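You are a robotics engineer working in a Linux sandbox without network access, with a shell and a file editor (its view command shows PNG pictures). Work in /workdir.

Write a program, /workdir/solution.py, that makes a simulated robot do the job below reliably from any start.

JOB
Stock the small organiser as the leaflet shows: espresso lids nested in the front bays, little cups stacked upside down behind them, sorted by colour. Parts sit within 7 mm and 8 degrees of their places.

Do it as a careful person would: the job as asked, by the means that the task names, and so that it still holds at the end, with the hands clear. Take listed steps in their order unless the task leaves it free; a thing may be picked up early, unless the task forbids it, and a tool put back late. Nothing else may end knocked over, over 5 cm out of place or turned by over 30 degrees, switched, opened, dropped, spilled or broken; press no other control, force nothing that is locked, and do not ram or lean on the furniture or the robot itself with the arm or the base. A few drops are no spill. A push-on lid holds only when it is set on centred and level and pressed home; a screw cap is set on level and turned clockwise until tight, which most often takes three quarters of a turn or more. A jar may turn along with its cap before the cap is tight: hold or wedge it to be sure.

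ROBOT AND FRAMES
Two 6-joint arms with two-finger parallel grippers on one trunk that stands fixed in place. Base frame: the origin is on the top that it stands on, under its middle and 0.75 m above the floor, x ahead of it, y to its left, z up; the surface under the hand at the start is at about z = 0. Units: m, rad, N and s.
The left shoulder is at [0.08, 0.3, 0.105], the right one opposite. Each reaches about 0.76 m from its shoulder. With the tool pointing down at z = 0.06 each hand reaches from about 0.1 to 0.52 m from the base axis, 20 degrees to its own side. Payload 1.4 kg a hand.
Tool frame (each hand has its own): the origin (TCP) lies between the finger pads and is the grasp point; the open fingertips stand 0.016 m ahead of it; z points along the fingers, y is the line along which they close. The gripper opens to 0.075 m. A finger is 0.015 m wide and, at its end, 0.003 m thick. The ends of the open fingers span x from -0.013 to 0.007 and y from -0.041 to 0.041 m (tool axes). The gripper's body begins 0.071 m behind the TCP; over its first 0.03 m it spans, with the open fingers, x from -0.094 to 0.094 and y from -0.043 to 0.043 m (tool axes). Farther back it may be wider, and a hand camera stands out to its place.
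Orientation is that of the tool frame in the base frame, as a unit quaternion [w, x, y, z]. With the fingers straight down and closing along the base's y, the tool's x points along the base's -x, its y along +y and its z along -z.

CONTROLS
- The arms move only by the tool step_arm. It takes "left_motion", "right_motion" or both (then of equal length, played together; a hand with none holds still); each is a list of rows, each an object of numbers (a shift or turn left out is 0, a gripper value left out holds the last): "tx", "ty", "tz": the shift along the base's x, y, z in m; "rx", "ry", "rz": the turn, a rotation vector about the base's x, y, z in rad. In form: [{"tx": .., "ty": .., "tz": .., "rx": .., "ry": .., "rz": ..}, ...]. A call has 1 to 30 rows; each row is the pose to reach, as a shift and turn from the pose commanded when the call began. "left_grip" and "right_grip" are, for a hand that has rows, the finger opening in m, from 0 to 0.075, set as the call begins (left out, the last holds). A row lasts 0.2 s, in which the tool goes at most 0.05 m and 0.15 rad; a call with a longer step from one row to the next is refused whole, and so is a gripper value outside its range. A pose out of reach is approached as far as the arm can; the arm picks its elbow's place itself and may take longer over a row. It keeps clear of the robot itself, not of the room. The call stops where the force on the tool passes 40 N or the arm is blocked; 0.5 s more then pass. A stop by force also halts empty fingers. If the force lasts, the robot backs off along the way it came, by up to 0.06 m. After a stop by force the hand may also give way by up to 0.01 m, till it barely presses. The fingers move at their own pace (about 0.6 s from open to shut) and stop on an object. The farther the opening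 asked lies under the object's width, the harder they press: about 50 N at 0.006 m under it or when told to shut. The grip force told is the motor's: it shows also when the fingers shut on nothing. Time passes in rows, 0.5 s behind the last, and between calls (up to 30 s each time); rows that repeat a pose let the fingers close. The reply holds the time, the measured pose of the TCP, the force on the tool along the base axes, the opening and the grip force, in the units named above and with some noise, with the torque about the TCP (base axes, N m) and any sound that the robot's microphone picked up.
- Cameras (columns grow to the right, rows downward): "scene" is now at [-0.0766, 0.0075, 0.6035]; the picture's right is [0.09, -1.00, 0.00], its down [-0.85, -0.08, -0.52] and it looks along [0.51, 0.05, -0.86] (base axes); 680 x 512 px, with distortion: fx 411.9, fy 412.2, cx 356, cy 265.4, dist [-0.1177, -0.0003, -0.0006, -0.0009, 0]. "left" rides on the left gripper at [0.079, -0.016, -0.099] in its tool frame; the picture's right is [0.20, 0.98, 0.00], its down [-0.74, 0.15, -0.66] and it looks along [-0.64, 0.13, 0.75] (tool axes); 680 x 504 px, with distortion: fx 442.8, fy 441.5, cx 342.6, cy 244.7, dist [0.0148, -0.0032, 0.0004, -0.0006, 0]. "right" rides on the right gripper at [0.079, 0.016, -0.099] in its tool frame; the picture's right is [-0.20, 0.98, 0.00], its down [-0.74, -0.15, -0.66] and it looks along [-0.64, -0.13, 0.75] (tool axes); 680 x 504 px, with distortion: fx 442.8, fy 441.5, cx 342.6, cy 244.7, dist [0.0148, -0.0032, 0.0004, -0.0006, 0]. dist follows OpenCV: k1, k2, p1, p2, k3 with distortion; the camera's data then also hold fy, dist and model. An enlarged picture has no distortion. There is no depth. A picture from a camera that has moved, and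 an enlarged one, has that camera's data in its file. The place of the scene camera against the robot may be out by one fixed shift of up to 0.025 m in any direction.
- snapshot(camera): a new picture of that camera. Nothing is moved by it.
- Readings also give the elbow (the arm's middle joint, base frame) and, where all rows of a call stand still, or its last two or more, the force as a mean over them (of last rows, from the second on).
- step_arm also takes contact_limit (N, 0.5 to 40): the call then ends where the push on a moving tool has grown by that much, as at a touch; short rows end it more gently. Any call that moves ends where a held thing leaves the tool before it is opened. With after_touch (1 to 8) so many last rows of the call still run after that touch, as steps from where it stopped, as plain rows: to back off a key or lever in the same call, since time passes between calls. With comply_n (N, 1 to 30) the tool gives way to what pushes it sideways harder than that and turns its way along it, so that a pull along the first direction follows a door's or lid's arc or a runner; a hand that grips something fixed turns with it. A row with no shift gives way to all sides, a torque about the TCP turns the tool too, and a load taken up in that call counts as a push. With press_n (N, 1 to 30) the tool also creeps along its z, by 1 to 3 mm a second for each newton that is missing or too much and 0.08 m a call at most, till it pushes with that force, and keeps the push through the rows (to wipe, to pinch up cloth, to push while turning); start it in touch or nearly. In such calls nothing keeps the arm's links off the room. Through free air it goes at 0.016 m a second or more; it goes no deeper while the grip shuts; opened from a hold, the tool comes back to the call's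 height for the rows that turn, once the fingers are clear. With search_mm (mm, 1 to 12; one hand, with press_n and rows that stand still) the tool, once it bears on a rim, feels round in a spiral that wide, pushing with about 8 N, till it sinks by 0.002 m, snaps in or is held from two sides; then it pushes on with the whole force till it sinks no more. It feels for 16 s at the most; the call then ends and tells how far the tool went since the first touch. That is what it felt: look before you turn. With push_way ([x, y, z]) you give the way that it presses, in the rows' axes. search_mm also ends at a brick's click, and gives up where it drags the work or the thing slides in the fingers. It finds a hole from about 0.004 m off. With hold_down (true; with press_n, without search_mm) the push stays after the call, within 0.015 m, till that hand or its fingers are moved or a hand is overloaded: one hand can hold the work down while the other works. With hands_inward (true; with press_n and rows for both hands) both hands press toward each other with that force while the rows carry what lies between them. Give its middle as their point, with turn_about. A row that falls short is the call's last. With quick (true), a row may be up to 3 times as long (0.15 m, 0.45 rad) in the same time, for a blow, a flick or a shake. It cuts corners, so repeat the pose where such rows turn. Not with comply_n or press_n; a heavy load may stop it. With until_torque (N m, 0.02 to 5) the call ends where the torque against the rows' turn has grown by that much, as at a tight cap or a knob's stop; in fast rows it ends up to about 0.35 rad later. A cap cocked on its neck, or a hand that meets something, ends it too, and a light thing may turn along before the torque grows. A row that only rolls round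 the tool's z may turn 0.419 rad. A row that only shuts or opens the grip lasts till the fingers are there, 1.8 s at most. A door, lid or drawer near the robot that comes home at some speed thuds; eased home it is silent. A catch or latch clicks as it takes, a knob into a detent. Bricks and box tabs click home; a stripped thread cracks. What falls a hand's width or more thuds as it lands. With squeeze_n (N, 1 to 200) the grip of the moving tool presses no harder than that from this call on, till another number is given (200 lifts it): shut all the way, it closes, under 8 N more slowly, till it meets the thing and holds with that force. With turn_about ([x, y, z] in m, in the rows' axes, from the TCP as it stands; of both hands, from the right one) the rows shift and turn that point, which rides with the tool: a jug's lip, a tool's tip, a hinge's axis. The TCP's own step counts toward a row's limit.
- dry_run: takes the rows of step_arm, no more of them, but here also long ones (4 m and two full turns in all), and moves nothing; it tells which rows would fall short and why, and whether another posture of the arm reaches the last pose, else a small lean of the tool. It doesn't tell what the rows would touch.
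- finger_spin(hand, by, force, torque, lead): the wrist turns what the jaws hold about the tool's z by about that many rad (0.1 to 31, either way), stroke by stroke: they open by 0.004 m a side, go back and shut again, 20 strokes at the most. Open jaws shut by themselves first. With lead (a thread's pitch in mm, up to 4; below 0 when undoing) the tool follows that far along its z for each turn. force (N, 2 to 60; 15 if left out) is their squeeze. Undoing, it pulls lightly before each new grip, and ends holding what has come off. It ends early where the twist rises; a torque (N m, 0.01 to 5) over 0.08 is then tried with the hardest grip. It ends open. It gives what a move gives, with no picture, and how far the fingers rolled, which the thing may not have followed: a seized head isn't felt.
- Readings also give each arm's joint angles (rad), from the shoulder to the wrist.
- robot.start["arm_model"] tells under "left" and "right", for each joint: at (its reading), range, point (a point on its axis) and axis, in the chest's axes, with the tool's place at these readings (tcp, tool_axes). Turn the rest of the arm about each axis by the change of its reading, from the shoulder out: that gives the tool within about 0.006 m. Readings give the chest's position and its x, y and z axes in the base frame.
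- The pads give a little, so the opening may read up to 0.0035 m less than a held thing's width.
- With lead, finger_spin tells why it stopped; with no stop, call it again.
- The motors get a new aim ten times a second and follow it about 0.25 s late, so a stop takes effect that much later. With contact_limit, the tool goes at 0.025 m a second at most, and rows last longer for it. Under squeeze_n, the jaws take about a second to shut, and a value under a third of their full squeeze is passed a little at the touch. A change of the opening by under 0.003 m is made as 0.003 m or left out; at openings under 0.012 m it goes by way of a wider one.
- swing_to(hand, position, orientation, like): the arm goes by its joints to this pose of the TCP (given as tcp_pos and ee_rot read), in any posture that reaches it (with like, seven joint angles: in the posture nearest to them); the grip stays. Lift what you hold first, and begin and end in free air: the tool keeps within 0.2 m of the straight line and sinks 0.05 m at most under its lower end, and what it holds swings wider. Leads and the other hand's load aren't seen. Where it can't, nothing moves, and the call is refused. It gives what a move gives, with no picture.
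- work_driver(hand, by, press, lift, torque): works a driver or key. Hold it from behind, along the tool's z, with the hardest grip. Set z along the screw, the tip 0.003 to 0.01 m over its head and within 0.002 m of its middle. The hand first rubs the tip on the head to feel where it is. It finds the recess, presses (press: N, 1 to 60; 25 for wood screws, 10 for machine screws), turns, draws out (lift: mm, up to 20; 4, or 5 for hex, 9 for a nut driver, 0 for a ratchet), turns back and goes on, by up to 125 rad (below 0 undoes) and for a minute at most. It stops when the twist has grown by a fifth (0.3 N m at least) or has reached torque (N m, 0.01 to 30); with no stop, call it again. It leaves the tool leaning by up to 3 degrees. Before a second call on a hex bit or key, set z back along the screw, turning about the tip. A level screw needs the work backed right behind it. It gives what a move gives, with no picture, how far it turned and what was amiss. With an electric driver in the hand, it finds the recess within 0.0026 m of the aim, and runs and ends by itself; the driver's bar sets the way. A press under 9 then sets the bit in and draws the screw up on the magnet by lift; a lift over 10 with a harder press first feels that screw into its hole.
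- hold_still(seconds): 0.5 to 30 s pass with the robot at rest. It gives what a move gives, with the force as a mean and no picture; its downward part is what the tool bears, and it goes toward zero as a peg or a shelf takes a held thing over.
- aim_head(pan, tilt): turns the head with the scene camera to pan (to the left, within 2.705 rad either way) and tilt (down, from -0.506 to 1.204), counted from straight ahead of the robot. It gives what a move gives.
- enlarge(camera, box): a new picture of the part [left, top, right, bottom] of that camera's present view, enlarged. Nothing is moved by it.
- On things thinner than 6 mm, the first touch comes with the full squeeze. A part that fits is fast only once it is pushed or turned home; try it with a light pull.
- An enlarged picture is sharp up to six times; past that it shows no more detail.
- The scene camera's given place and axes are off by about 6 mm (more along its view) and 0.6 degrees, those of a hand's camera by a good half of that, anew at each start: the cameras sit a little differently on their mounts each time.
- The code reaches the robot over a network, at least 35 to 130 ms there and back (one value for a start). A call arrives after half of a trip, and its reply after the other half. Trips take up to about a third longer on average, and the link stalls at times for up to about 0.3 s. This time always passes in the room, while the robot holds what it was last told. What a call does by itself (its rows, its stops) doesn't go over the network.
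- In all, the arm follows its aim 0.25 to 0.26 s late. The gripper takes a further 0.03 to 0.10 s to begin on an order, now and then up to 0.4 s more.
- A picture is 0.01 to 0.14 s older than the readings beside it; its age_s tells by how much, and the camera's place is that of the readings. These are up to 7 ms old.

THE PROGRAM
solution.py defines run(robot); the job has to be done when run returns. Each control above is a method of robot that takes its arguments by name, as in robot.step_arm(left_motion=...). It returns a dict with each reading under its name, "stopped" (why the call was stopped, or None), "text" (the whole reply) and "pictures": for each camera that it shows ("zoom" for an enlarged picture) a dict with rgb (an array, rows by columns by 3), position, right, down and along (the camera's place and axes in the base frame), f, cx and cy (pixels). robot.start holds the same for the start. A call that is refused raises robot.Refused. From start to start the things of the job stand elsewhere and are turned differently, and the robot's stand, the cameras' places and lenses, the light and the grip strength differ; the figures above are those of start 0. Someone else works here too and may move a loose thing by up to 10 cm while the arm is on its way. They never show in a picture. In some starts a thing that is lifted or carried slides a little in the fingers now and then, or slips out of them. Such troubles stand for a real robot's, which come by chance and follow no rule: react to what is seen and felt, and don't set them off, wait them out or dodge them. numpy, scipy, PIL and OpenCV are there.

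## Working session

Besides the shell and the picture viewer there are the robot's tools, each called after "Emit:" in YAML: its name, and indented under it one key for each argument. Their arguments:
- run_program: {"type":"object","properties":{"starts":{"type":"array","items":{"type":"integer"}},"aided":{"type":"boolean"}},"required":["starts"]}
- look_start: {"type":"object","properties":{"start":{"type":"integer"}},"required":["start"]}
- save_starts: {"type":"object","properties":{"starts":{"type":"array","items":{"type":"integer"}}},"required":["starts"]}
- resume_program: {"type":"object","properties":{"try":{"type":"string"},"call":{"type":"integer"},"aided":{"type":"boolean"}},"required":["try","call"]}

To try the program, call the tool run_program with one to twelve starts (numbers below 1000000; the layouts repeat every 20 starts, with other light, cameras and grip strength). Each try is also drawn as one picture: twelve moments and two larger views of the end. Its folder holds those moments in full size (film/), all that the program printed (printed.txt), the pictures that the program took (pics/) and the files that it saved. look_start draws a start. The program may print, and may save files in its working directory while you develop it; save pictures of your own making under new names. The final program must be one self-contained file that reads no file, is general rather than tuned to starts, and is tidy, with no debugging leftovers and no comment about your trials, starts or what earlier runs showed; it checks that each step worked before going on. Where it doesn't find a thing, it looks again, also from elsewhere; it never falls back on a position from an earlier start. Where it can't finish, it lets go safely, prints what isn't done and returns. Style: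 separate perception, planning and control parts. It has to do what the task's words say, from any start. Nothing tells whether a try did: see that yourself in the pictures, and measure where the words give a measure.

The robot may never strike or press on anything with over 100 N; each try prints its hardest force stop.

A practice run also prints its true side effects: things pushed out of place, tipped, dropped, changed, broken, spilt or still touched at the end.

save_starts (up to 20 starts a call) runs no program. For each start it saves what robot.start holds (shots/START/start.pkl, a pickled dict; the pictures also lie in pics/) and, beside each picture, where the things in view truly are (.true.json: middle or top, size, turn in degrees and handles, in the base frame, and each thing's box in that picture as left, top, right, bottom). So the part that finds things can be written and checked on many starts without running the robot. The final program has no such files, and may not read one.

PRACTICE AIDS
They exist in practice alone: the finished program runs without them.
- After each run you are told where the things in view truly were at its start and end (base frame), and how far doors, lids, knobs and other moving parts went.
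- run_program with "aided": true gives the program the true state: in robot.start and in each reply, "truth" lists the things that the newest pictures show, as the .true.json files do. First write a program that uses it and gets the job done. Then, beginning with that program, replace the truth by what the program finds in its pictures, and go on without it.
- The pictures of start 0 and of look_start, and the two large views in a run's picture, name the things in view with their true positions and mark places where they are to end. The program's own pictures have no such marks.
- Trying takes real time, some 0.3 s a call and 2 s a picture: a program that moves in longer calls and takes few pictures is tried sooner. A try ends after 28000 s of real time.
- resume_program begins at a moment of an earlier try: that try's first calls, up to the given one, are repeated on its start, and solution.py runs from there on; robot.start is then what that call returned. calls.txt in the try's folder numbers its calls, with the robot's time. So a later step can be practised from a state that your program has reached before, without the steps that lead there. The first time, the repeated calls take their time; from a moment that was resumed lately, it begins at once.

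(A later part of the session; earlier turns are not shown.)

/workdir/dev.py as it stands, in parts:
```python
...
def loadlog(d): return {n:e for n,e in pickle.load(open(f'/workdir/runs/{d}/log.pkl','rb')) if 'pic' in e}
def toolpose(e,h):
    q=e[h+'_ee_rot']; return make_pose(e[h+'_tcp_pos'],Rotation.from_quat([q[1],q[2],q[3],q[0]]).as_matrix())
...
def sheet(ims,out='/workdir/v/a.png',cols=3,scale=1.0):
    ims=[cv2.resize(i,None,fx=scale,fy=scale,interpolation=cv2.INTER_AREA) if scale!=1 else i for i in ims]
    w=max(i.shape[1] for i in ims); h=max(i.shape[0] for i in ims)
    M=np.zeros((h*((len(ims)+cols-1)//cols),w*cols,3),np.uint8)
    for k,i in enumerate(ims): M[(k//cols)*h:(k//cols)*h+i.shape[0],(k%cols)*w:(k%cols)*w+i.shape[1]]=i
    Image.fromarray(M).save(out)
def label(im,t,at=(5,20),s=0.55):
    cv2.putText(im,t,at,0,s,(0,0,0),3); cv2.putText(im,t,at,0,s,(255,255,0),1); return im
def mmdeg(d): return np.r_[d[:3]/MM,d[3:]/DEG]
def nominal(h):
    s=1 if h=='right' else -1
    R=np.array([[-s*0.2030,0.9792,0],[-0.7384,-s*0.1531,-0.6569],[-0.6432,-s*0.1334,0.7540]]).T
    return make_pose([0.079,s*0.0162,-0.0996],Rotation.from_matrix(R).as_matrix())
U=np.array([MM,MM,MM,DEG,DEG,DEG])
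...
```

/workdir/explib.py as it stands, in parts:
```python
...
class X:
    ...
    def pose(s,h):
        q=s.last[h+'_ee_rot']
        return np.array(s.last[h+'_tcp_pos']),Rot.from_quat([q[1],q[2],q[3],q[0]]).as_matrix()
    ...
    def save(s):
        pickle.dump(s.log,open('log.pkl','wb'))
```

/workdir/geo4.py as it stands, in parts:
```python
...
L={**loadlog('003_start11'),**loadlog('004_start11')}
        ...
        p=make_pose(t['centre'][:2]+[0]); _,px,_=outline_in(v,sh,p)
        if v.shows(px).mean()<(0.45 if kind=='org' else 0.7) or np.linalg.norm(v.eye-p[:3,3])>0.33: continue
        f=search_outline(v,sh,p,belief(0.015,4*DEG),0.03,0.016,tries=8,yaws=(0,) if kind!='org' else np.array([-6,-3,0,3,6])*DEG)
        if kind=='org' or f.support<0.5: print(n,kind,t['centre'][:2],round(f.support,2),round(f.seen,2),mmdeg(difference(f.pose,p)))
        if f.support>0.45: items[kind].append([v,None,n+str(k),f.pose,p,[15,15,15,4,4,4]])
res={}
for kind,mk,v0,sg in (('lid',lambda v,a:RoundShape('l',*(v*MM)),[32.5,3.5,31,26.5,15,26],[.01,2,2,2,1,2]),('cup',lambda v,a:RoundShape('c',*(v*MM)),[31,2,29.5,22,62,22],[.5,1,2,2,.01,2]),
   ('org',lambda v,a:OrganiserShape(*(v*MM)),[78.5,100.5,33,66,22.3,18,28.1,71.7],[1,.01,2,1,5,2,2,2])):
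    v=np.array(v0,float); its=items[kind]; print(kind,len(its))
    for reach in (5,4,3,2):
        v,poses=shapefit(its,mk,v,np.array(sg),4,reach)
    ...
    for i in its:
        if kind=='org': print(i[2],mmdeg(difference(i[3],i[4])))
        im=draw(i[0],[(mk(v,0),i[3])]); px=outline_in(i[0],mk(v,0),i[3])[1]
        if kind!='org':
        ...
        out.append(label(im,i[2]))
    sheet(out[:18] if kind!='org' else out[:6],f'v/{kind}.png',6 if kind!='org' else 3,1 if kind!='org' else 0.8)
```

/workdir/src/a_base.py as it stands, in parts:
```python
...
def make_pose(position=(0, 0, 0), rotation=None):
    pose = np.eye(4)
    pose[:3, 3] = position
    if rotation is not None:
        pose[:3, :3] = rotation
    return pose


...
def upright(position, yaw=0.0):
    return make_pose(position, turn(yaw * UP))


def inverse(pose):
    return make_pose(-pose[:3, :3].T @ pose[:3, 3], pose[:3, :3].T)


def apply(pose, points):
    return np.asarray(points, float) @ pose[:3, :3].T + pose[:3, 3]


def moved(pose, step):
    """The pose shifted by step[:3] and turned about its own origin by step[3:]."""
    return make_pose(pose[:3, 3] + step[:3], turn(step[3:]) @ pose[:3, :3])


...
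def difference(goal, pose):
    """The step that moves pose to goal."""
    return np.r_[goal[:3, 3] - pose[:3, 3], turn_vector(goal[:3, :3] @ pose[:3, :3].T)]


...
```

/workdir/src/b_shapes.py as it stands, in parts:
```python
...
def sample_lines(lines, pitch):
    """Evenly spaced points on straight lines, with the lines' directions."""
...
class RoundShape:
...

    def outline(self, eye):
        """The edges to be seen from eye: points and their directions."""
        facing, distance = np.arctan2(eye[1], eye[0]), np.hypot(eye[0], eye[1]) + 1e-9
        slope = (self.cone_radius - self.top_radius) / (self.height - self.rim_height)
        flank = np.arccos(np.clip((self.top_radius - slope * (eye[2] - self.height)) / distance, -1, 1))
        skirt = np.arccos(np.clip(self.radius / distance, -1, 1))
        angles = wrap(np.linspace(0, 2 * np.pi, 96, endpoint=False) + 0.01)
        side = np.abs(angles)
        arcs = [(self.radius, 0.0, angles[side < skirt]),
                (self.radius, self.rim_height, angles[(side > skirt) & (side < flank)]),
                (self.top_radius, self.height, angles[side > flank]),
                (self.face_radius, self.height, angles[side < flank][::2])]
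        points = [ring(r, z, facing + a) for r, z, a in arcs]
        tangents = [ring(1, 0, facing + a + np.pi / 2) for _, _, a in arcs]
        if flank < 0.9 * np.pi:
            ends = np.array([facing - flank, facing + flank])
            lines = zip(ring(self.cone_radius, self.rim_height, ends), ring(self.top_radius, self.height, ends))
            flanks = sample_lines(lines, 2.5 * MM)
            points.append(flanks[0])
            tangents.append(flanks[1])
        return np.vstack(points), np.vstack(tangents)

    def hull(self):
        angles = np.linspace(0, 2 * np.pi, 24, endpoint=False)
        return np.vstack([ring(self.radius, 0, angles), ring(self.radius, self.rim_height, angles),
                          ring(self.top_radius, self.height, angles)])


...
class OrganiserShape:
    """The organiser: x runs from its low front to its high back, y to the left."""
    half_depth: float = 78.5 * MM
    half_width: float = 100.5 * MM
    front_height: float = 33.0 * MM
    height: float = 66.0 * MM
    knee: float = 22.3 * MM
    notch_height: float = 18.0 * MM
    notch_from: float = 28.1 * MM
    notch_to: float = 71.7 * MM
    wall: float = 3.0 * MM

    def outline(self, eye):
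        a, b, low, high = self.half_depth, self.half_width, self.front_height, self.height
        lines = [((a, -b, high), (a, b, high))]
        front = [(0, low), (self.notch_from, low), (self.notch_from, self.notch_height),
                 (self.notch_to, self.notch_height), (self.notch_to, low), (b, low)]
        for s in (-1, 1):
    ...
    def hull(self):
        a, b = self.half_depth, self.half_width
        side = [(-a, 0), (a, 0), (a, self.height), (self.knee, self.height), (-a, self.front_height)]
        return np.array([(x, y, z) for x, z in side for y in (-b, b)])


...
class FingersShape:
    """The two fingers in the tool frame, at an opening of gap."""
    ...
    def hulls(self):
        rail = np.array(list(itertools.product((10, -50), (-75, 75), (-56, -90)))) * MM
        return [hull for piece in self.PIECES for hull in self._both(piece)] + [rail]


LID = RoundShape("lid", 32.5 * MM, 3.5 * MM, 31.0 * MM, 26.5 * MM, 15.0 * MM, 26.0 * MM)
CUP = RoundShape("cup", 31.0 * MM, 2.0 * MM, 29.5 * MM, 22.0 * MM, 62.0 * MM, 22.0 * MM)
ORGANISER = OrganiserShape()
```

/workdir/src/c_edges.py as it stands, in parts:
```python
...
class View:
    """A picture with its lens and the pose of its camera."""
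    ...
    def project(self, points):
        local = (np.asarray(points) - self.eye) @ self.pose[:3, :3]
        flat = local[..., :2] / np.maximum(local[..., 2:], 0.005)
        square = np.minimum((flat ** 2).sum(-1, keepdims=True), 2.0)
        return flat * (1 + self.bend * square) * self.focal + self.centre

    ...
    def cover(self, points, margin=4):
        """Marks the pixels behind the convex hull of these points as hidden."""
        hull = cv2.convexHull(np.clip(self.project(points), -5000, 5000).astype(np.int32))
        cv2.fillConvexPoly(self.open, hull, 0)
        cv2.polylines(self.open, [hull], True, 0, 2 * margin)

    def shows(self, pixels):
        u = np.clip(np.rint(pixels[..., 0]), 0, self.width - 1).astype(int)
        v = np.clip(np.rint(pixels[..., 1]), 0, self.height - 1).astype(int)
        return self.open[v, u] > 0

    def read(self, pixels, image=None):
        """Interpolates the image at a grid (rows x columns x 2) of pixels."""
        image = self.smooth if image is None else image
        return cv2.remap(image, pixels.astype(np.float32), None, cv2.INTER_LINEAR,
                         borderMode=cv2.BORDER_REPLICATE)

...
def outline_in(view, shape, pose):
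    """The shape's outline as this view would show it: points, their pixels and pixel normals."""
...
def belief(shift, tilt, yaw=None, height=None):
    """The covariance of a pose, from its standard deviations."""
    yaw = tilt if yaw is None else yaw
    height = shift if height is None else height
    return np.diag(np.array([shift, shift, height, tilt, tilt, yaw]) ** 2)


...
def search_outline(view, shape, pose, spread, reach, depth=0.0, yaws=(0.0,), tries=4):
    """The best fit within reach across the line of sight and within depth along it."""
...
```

View /workdir/v/lid.png

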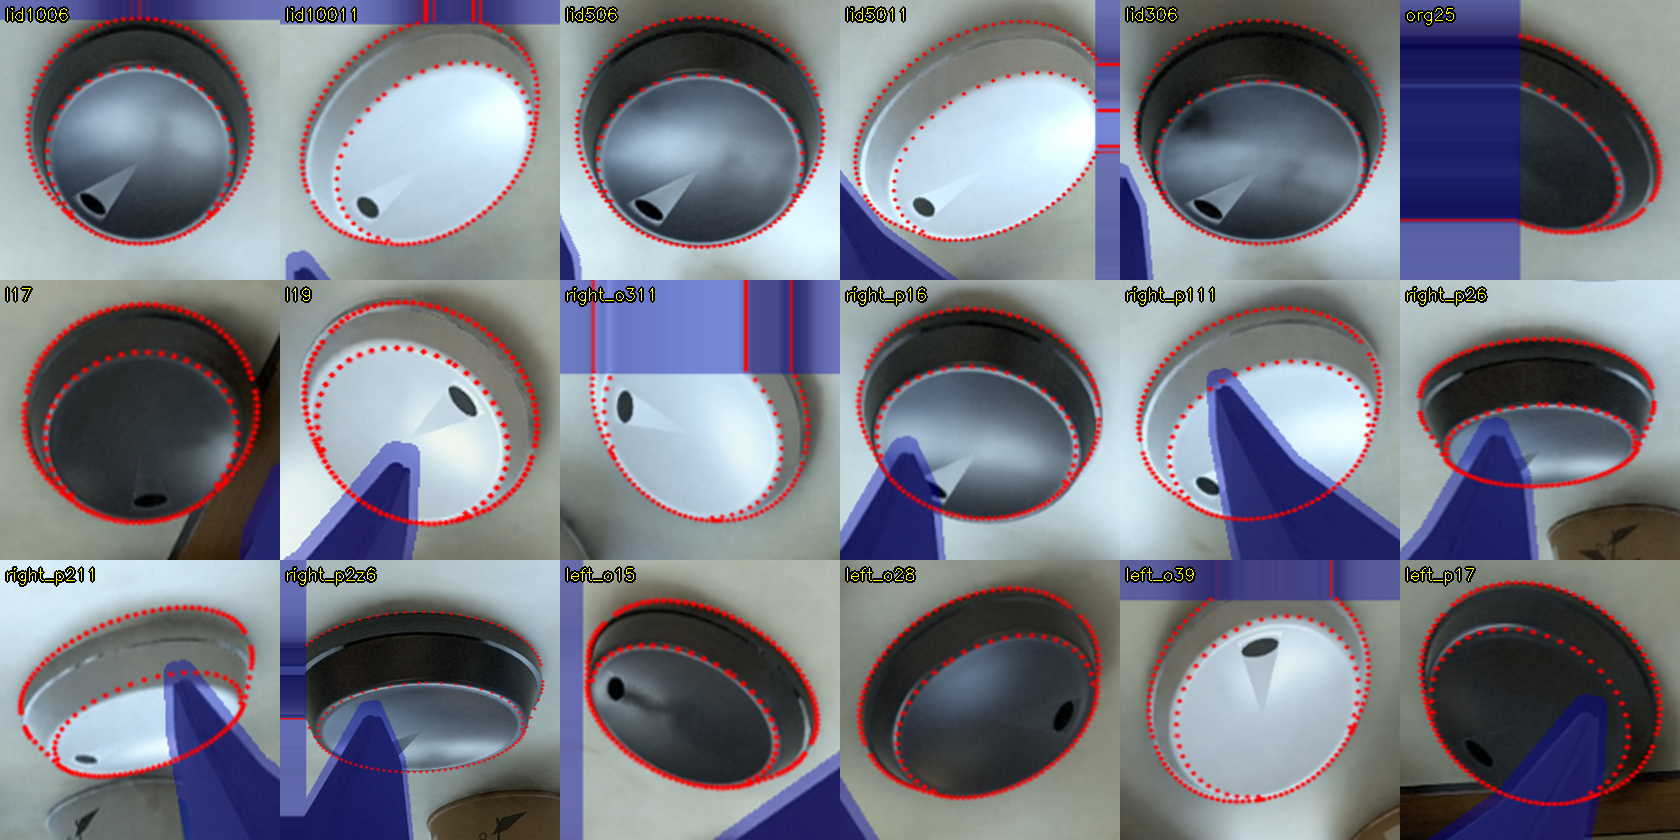

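View /workdir/v/org.png

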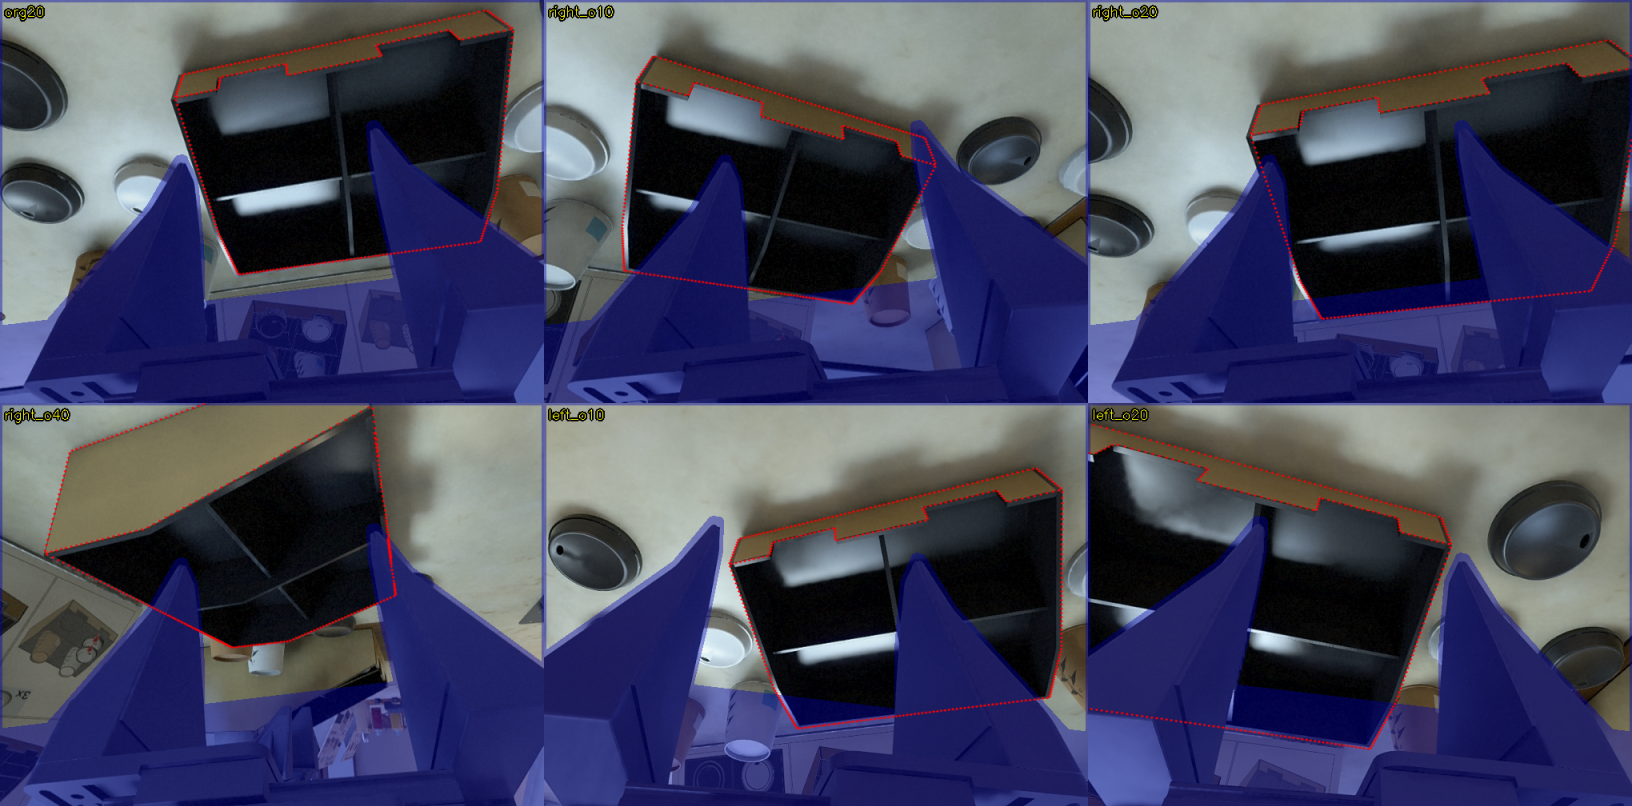

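```bash
cd /workdir; python3 - <<'EOF'
s=open('src/b_shapes.py').read()
a=s.index('    def outline(self, eye):\n        a, b, low'); b=s.index('    def hull(self):\n        a, b = self.half_depth')
s=s[:a]+'''    def outline(self, eye):
        a, b, low, high = self.half_depth, self.half_width, self.front_height, self.height
        inner = b - self.wall
        lines = [((x, -inner, high), (x, inner, high)) for x in (a, a - self.wall)]
        front = [(0, low), (self.notch_from, low), (self.notch_from, self.notch_height),
                 (self.notch_to, self.notch_height), (self.notch_to, low), (inner, low)]
        for s in (-1, 1):
            edges = [[(-a, s * y, z) for y, z in front]]
            edges += [[(-a, s * y, low), (self.knee, s * y, high), (a, s * y, high)] for y in (b, inner)]
            for edge in edges:
                lines += zip(edge, edge[1:])
            if s * eye[1] > b + 0.02:
                lines.append(((-a, s * b, 0), (a, s * b, 0)))
            if s * eye[1] > b or eye[0] > a:
                lines.append(((a, s * b, 0), (a, s * b, high)))
            if eye[0] < -a:
                lines += [((-a, s * y, 0), (-a, s * y, low)) for y in (b, inner)]
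        if eye[0] < -a - 0.02:
            lines.append(((-a, -b, 0), (-a, b, 0)))
        return sample_lines(lines, 3 * MM)

'''+s[b:]
s=s.replace('(10, -50), (-75, 75), (-56, -90)','(22, -50), (-75, 75), (-68, -90)')
s=s.replace('32.5 * MM, 3.5 * MM, 31.0 * MM, 26.5 * MM, 15.0 * MM, 26.0 * MM','32.5 * MM, 4.0 * MM, 32.3 * MM, 27.0 * MM, 14.9 * MM, 26.0 * MM')
s=s.replace('31.0 * MM, 2.0 * MM, 29.5 * MM, 22.0 * MM, 62.0 * MM, 22.0 * MM','30.9 * MM, 2.2 * MM, 30.4 * MM, 22.5 * MM, 62.0 * MM, 22.1 * MM')
open('src/b_shapes.py','w').write(s)
s=open('geo4.py').read()
s=s.replace("[78.5,100.5,33,66,22.3,18,28.1,71.7],[1,.01,2,1,5,2,2,2]","[78.5,100.5,33,66,22.3,18,28.1,71.7,3],[1,.01,2,1,5,2,2,2,1]").replace("for reach in (5,4,3,2):","for reach in (3,2):")
s=s.replace("if kind=='org' or f.support<0.5: print","if 0: print").replace("(0.45 if kind=='org'","(0.35 if kind=='org'").replace("if f.support>0.45","if f.support>0.4")
s=s.replace("        if kind=='org': print(i[2],mmdeg(difference(i[3],i[4])))","""        if kind=='org':
            e=L[i[2][:-1]]; T=toolpose(e,e['cam']); print(i[2],mmdeg(difference(i[4]@inverse(i[3])@T,T)),np.array(e[e['cam']+'_joint angles']))""")
s=s.replace("sheet(out[:18] if kind!='org' else out[:6],f'v/{kind}.png',6 if kind!='org' else 3,1 if kind!='org' else 0.8)","sheet(out[:12] if kind!='org' else [cv2.resize(o[0:350,120:680],None,fx=1.5,fy=1.5) for o in out[1:5:2]],f'v/{kind}.png',6 if kind!='org' else 2,1)")
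open('geo4.py','w').write(s)
EOF
python3 geo4.py; cat > t1.py <<'EOF'
from dev import *
for s in range(20):
    st=pickle.load(open(f'shots/{s}/start.pkl','rb')); v=View(st['pictures']['scene'])
    t=json.load(open(f'shots/{s}/pics/000_scene.true.json'))['things']
    # camera error from true boxes
    def res(x):
        v.pose=moved(p0,x*U); r=[]
        for th in t:
            if 'box' not in th or th['name'] not in('espresso lid','little paper cup','small organiser'): continue
            sz=np.array(th['size'])/2
            if th['name']!='small organiser':
                sh=LID if 'lid' in th['name'] else CUP; P=sh.hull()+(th['centre'][:2]+[0]); px=v.project(P)
                b=np.array(th['box']); r+=list((px.min(0)+px.max(0))/2-(b[:2]+b[2:])/2+0.5)
        return np.r_[r,x/[30,30,30,.6,.6,.6]*0.5]
    p0=v.pose.copy(); r=least_squares(res,np.zeros(6),loss='soft_l1'); print(s,r.x,round(np.std(r.fun),2))
EOF
python3 t1.py
```

```text
lid 22
[32.5   3.89 31.17 27.22 14.7  25.96] +- [0.01 0.47 0.2  0.13 0.17 0.08] res 0.26607461273670197 2468
[32.5   3.98 31.25 27.3  14.68 25.96] +- [0.01 0.47 0.2  0.13 0.17 0.08] res 0.24462685734033585 2348
cup 14
[30.92  2.18 30.49 22.45 62.   22.06] +- [0.17 0.91 0.17 0.13 0.01 0.14] res 0.24375434964895248 2138
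[30.95  2.28 30.51 22.51 62.   22.12] +- [0.17 0.91 0.17 0.13 0.01 0.14] res 0.23840529471635818 2054
org 12
[ 78.15 100.5   32.76  63.76  20.61  16.64  28.15  71.85   2.99] +- [0.14 0.01 0.24 0.22 0.52 0.25 0.15 0.16 0.05] res 0.25605806708335876 3529
[ 78.25 100.5   32.72  63.62  20.3   16.53  28.14  71.84   2.99] +- [0.14 0.01 0.24 0.22 0.53 0.25 0.15 0.16 0.05] res 0.2262401431798935 3364
org10 [-4.53 12.56 -3.83  2.19 -4.32  0.93] [0.79 0.46 0.   1.32 1.37 1.57 0.79]
org20 [-5.23 14.09 -3.81  2.13 -4.02  1.09] [0.87 0.35 0.   1.36 1.44 1.57 0.87]
org30 [-5.42 12.08  2.13  1.65 -4.82  0.81] [0.73 0.39 0.   1.33 1.07 1.61 0.11]
l20 [-3.61 -1.17 -4.62 -1.07  1.06  3.9 ] [0.69 0.32 0.   1.51 1.31 1.58 0.69]
right_o10 [-9.2  15.75 -5.36  2.79 -4.23  1.28] [1.02 0.41 0.   1.3  1.42 1.57 0.5 ]
right_o20 [-6.84 13.84 -5.02  2.19 -4.47  1.31] [0.87 0.36 0.   1.5  1.29 1.57 0.86]
right_o30 [-3.02 13.91 -3.92  1.64 -3.89  1.26] [ 0.74  0.29  0.    1.51  1.34  1.56 -0.47]
right_o40 [-3.81 10.69  2.06  1.66 -5.32  0.95] [ 0.69  0.05  0.    1.91  0.85  1.3  -0.65]
left_o10 [-7.12 -1.3  -7.67 -0.15  1.18  3.61] [1.02 0.41 0.   1.3  1.42 1.57 0.49]
left_o20 [-5.77 -2.79 -1.24 -0.88  1.57  3.68] [0.76 0.21 0.   1.7  1.24 1.57 0.77]
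left_o30 [-6.02 -1.54 -4.97 -1.3   0.47  3.73] [ 0.62  0.17  0.    1.66  1.31  1.57 -0.59]
left_o40 [-6.6   0.35 -3.66 -1.84  1.83  2.93] [ 0.56 -0.06  0.    2.02  0.89  1.25 -0.79]
0 [ 4.81 -7.87 -9.79 -0.57  0.61 -0.31] 0.34
1 [ 1.08  7.71 -0.25  0.16  0.18 -0.49] 0.27
2 [ 5.31 -1.12 -1.37  0.    0.46  0.4 ] 0.25
3 [ -4.8  -13.56   3.34  -0.09  -0.22  -0.65] 0.28
4 [-1.17 13.4  -9.85  0.24 -0.01 -0.28] 0.21
5 [ 21.59   0.34 -14.23   0.18  -0.04   0.58] 0.31
6 [ -7.77 -25.12   1.54  -0.04   0.25  -0.07] 0.29
7 [10.43  7.07 -4.56  0.18  0.12  0.63] 0.35
8 [12.87  7.58 -5.38  0.2   0.47 -0.37] 0.31
9 [10.96 11.21 -1.95 -0.63 -0.19  0.03] 0.27
10 [-1.4  18.58  2.14  0.36  0.43 -0.52] 0.2
11 [ 22.29  -5.91 -17.89  -0.64   0.2   -0.61] 0.33
12 [ 16.5  -11.63  -6.93   0.04  -0.2   -0.24] 0.23
13 [ -2.3  -15.41  -3.67   0.62  -0.69   0.39] 0.34
14 [ -2.75 -12.29  -2.69   0.35   0.05   0.27] 0.3
15 [ 0.62  1.51 -8.4  -0.35 -0.11 -0.24] 0.28
16 [  5.51 -16.57  -6.19  -0.05   0.56   0.11] 0.22
17 [ 4.93 12.69 -5.23  0.39  0.18 -0.21] 0.29
18 [ 27.82   3.58 -12.62  -0.13   0.43   0.35] 0.25
19 [-19.16  10.15  -0.58  -0.17  -0.1    0.1 ] 0.23
```

View /workdir/v/org.png

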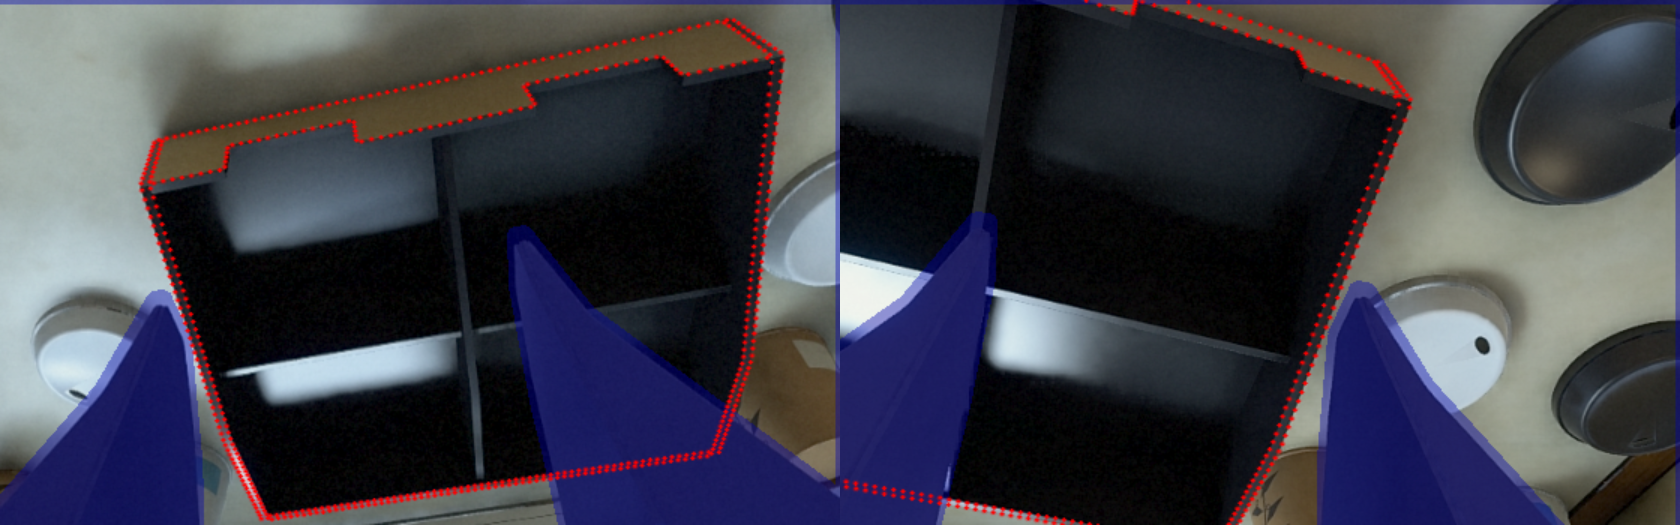

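```bash
cd /workdir; cat > t1.py <<'EOF'
from dev import *
L=loadlog('004_start11'); v=View(L['big']['pic']); v.pose=moved(v.pose,np.array([22.29,-5.91,-17.89,-0.64,0.2,-0.61])*U)
def ray(px): return v.pose[:3,:3]@np.r_[(np.array(px)-v.centre)/v.focal,1]
def onz(px,z): r=ray(px); return v.eye+r*(z-v.eye[2])/r[2]
def ony(px,y): r=ray(px); return v.eye+r*(y-v.eye[1])/r[1]
a=onz((346,461),0.002); b=onz((429,215),0.0); print(a*1000,b*1000)
for p in ((318,420),(342,180),(382,99)): print(ony(p,(a[1]+b[1])/2)*1000)
print('mat',onz((400,380),0.001)*1000, onz((428,250),0.001)*1000)
v=View(L['parked']['pic']); v.pose=moved(v.pose,np.array([22.29,-5.91,-17.89,-0.64,0.2,-0.61])*U)
# rectified view
xs=np.arange(0.66,-0.06,-0.001); ys=np.arange(0.6,-0.6,-0.001)
P=np.stack([*np.meshgrid(xs,ys,indexing='ij'),np.zeros((len(xs),len(ys)))],-1)
im=v.read(v.project(P),v.rgb); im=(255*(im/255)**0.7).astype(np.uint8)
for x in np.arange(0,0.66,0.1): cv2.line(im,(0,int((0.66-x)*1000)),(1200,int((0.66-x)*1000)),(255,0,0),1); label(im,'%.1f'%x,(5,int((0.66-x)*1000)))
for y in np.arange(-.5,0.6,0.1): cv2.line(im,(int((0.6-y)*1000),0),(int((0.6-y)*1000),720),(255,0,0),1); label(im,'%.1f'%y,(int((0.6-y)*1000),15))
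sheet([im],cols=1)
EOF
python3 t1.py
```

```text
[284.58 328.73   2.  ] [568.73 327.79   0.  ]
[288.66 328.26  57.86]
[464.66 328.26 138.24]
[577.2  328.26 131.91]
mat [365.02 305.75   1.  ] [519.35 317.11   1.  ]
```

View /workdir/v/a.png

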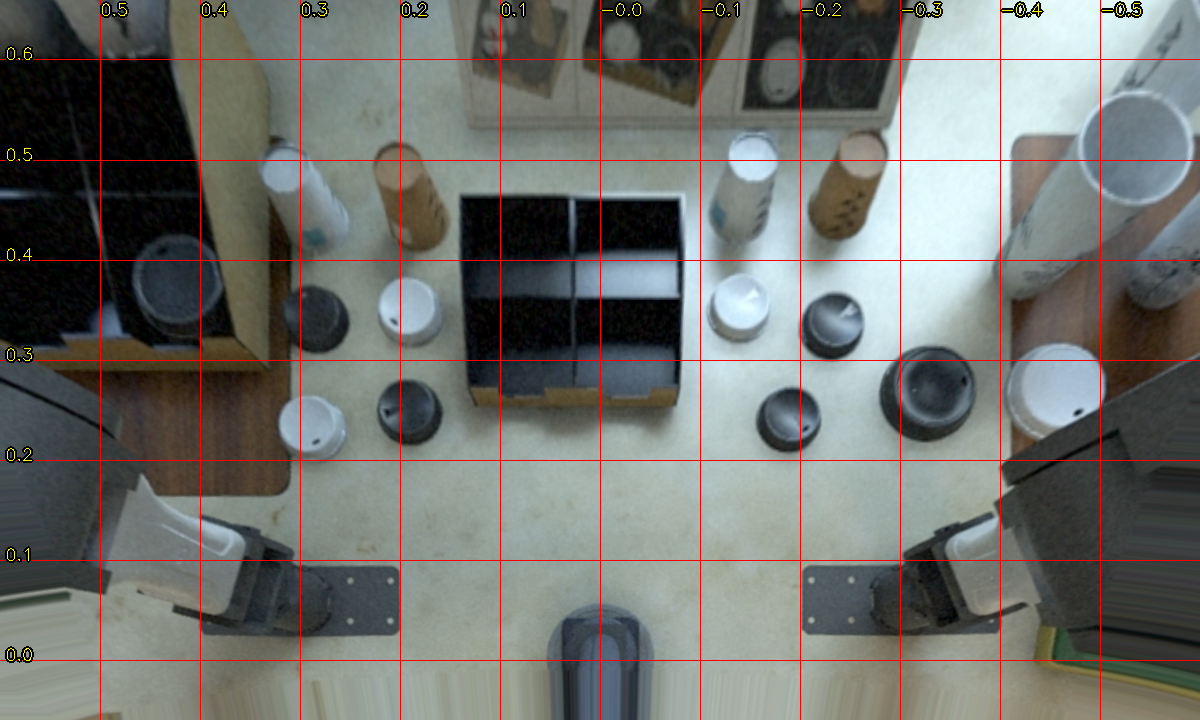

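```bash
cd /workdir; python3 - <<'EOF'
s=open('src/b_shapes.py').read()
s=s.replace('32.5 * MM, 4.0 * MM, 32.3 * MM, 27.0 * MM, 14.9 * MM, 26.0 * MM','32.5 * MM, 4.0 * MM, 31.3 * MM, 27.2 * MM, 14.8 * MM, 26.0 * MM')
s=s.replace('half_depth: float = 78.5','half_depth: float = 78.3').replace('front_height: float = 33.0','front_height: float = 32.7').replace('height: float = 66.0','height: float = 63.7').replace('knee: float = 22.3','knee: float = 20.3').replace('notch_height: float = 18.0','notch_height: float = 16.5').replace('notch_to: float = 71.7','notch_to: float = 71.8')
open('src/b_shapes.py','w').write(s)
EOF
cat > t1.py <<'EOF'
from dev import *
FP=pickle.load(open('fingerposes.pkl','rb'))
L={**loadlog('003_start11'),**loadlog('004_start11')}
truth=json.load(open('shots/11/pics/000_scene.true.json'))['things']
DEL={'right':np.array([-5,13,-4,2,-4.3,1.1])*U,'left':np.array([-6,-1.5,-4,-1,1.2,3.7])*U}
def hv(e):
    h=e['cam']; T=moved(toolpose(e,h),DEL[h]); v=View(e['pic'],T@inverse(FP[h+'11'])@nominal(h))
    for H in FingersShape(e[h+'_finger_gap']).hulls(): v.cover(apply(T,H))
    return v,T
out=[];lo=[]
for n,e in L.items():
    if e['cam']=='scene' or '_g' in n or n in('shut','g40'): continue
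    v,T=hv(e)
    for k,t in enumerate(truth):
        sh={'espresso lid':LID,'little paper cup':CUP}.get(t['name'])
        if not sh: continue
        p=make_pose(t['centre'][:2]+[0]); _,px,_=outline_in(v,sh,p)
        if v.shows(px).mean()<0.8 or np.linalg.norm(v.eye-p[:3,3])>0.26: continue
        f=search_outline(v,sh,p,belief(0.015,2*DEG),0.025,0.012)
        print(n,sh.name,t['centre'][:2],round(f.support,2),mmdeg(difference(f.pose,p))[:5], np.sqrt(np.diag(f.spread))[:5]/U[:5])
        P=f.pose@upright((0,0,0),t['yaw']*DEG)
        if sh is CUP:
            A,Z=np.meshgrid(np.arange(-180,180,0.5)*DEG,np.arange(62,0,-0.4)*MM); R=CUP.cone_radius+(Z-0.002)/0.06*(CUP.top_radius-CUP.cone_radius)
            X=apply(P,np.dstack([R*np.cos(A),R*np.sin(A),Z])); N=np.dstack([np.cos(A),np.sin(A),0*A+.13])@P[:3,:3].T
            im=v.read(v.project(X),v.rgb)*(((v.eye-X)*N).sum(2)>0)[...,None]; im=(255*(im/255)**.6).astype(np.uint8)
            for a in range(0,720,90): im[:8,a]=(255,0,0)
            out.append(label(im,n))
        else:
            Y,X=np.meshgrid(np.arange(35,-35,-0.5)*MM,np.arange(35,-35,-0.5)*MM); X=apply(P,np.dstack([X,Y,0*X+LID.height]))
            lo.append((255*(v.read(v.project(X),v.rgb)/255)**.6).astype(np.uint8))
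sheet(out[:8],cols=2); sheet(lo[:10],'v/b.png',cols=10)
e=L['leafB']['pic']['rgb']
src=np.float32([[803-680,47],[1233-680,48],[1202-680,374],[784-680,374]]); Hh=cv2.getPerspectiveTransform(src,np.float32([[0,0],[201*3,0],[201*3,156.6*3],[0,156.6*3]])+20)
w=cv2.warpPerspective((255*(e/255.)**.6).astype(np.uint8),Hh,(643,510))
for x in (201/2-49.5,201/2+49.5):
    for y in (78.3-38.2,78.3+38.2):
        c=(int(x*3+20),int(y*3+20)); cv2.drawMarker(w,c,(255,0,0)); 
        for a in (45,135,225,315,90): cv2.line(w,(int(c[0]+95*np.cos(a*DEG)),int(c[1]+95*np.sin(a*DEG))),(int(c[0]+110*np.cos(a*DEG)),int(c[1]+110*np.sin(a*DEG))),(255,0,0))
        cv2.circle(w,c,99,(0,255,0))
A=np.array(Image.open('v/a.png'));B=np.array(Image.open('v/b.png')); M=np.zeros((A.shape[0]+140+510,1440,3),np.uint8); M[:A.shape[0]]=A; M[A.shape[0]:A.shape[0]+140,:B.shape[1]]=B; M[-510:,:643]=w
Image.fromarray(M).save('v/a.png')
EOF
python3 t1.py
```

```text
lid100 lid [0.332, -0.23] 0.88 [-4.82 13.95 -4.34  2.69  2.23] [0.29 0.12 0.52 0.69 0.65]
lid100 lid [0.349, -0.138] 0.78 [-5.07 14.23 -1.01  0.71 -0.95] [0.38 0.32 0.59 0.67 0.6 ]
lid50 lid [0.332, -0.23] 0.92 [-5.   11.3  -4.48  2.23  2.01] [0.24 0.1  0.34 0.53 0.47]
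lid30 lid [0.332, -0.23] 0.89 [-3.89  9.98 -4.93  2.24  1.55] [0.24 0.09 0.28 0.46 0.41]
l0 cup [0.437, 0.283] 0.76 [ -5.     4.2  -12.82   1.76   1.89] [0.29 0.16 0.53 0.22 0.32]
l1 lid [0.339, 0.283] 0.71 [-4.24  4.57 -8.43  1.93  0.4 ] [0.5  0.27 0.84 0.85 0.86]
l1 lid [0.345, 0.189] 0.64 [ -1.89   3.53 -15.3   -0.54   0.45] [0.53 0.23 0.86 0.82 1.  ]
right_p1 lid [0.332, -0.23] 0.93 [-4.05  9.08 -5.14  1.97  1.24] [0.36 0.19 0.47 0.59 0.52]
right_p1 lid [0.349, -0.138] 0.66 [-1.65  9.35 -4.76  1.61 -1.05] [0.48 0.21 0.51 0.61 0.7 ]
right_p3 cup [0.447, -0.138] 0.84 [-2.73 13.11 -6.98  2.4  -0.25] [0.29 0.2  0.4  0.23 0.29]
right_p3 cup [0.45, -0.237] 0.83 [-3.92 11.91 -9.49  2.04  0.49] [0.3  0.17 0.4  0.21 0.29]
right_p4 cup [0.447, -0.138] 0.79 [  0.24   8.63 -11.21   1.3   -0.59] [0.35 0.18 0.25 0.24 0.32]
left_o2 lid [0.247, 0.19] 0.83 [-0.34  0.54 -3.7  -1.1   0.86] [0.27 0.51 0.65 0.61 0.58]
left_o3 lid [0.345, 0.189] 0.74 [ 0.12  0.46 -4.46 -2.58 -1.1 ] [0.38 0.15 0.65 0.76 0.92]
left_p1 lid [0.23, 0.286] 0.67 [-10.85   4.71  -6.64  -0.45   2.47] [0.16 0.36 0.58 0.72 0.91]
left_p2 lid [0.339, 0.283] 0.67 [-9.33  3.6  -6.69  1.55  1.84] [0.11 0.39 0.47 0.6  0.66]
left_p2 lid [0.23, 0.286] 0.67 [-9.75  3.94 -3.    0.86  0.51] [0.43 0.44 0.51 0.51 0.54]
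left_p3 cup [0.437, 0.283] 0.81 [-7.82  6.18 -5.47  1.95  1.38] [0.18 0.31 0.37 0.31 0.24]
left_p3 lid [0.339, 0.283] 0.71 [-9.03  5.29 -2.96  1.78  2.11] [0.22 0.46 0.54 0.56 0.58]
```

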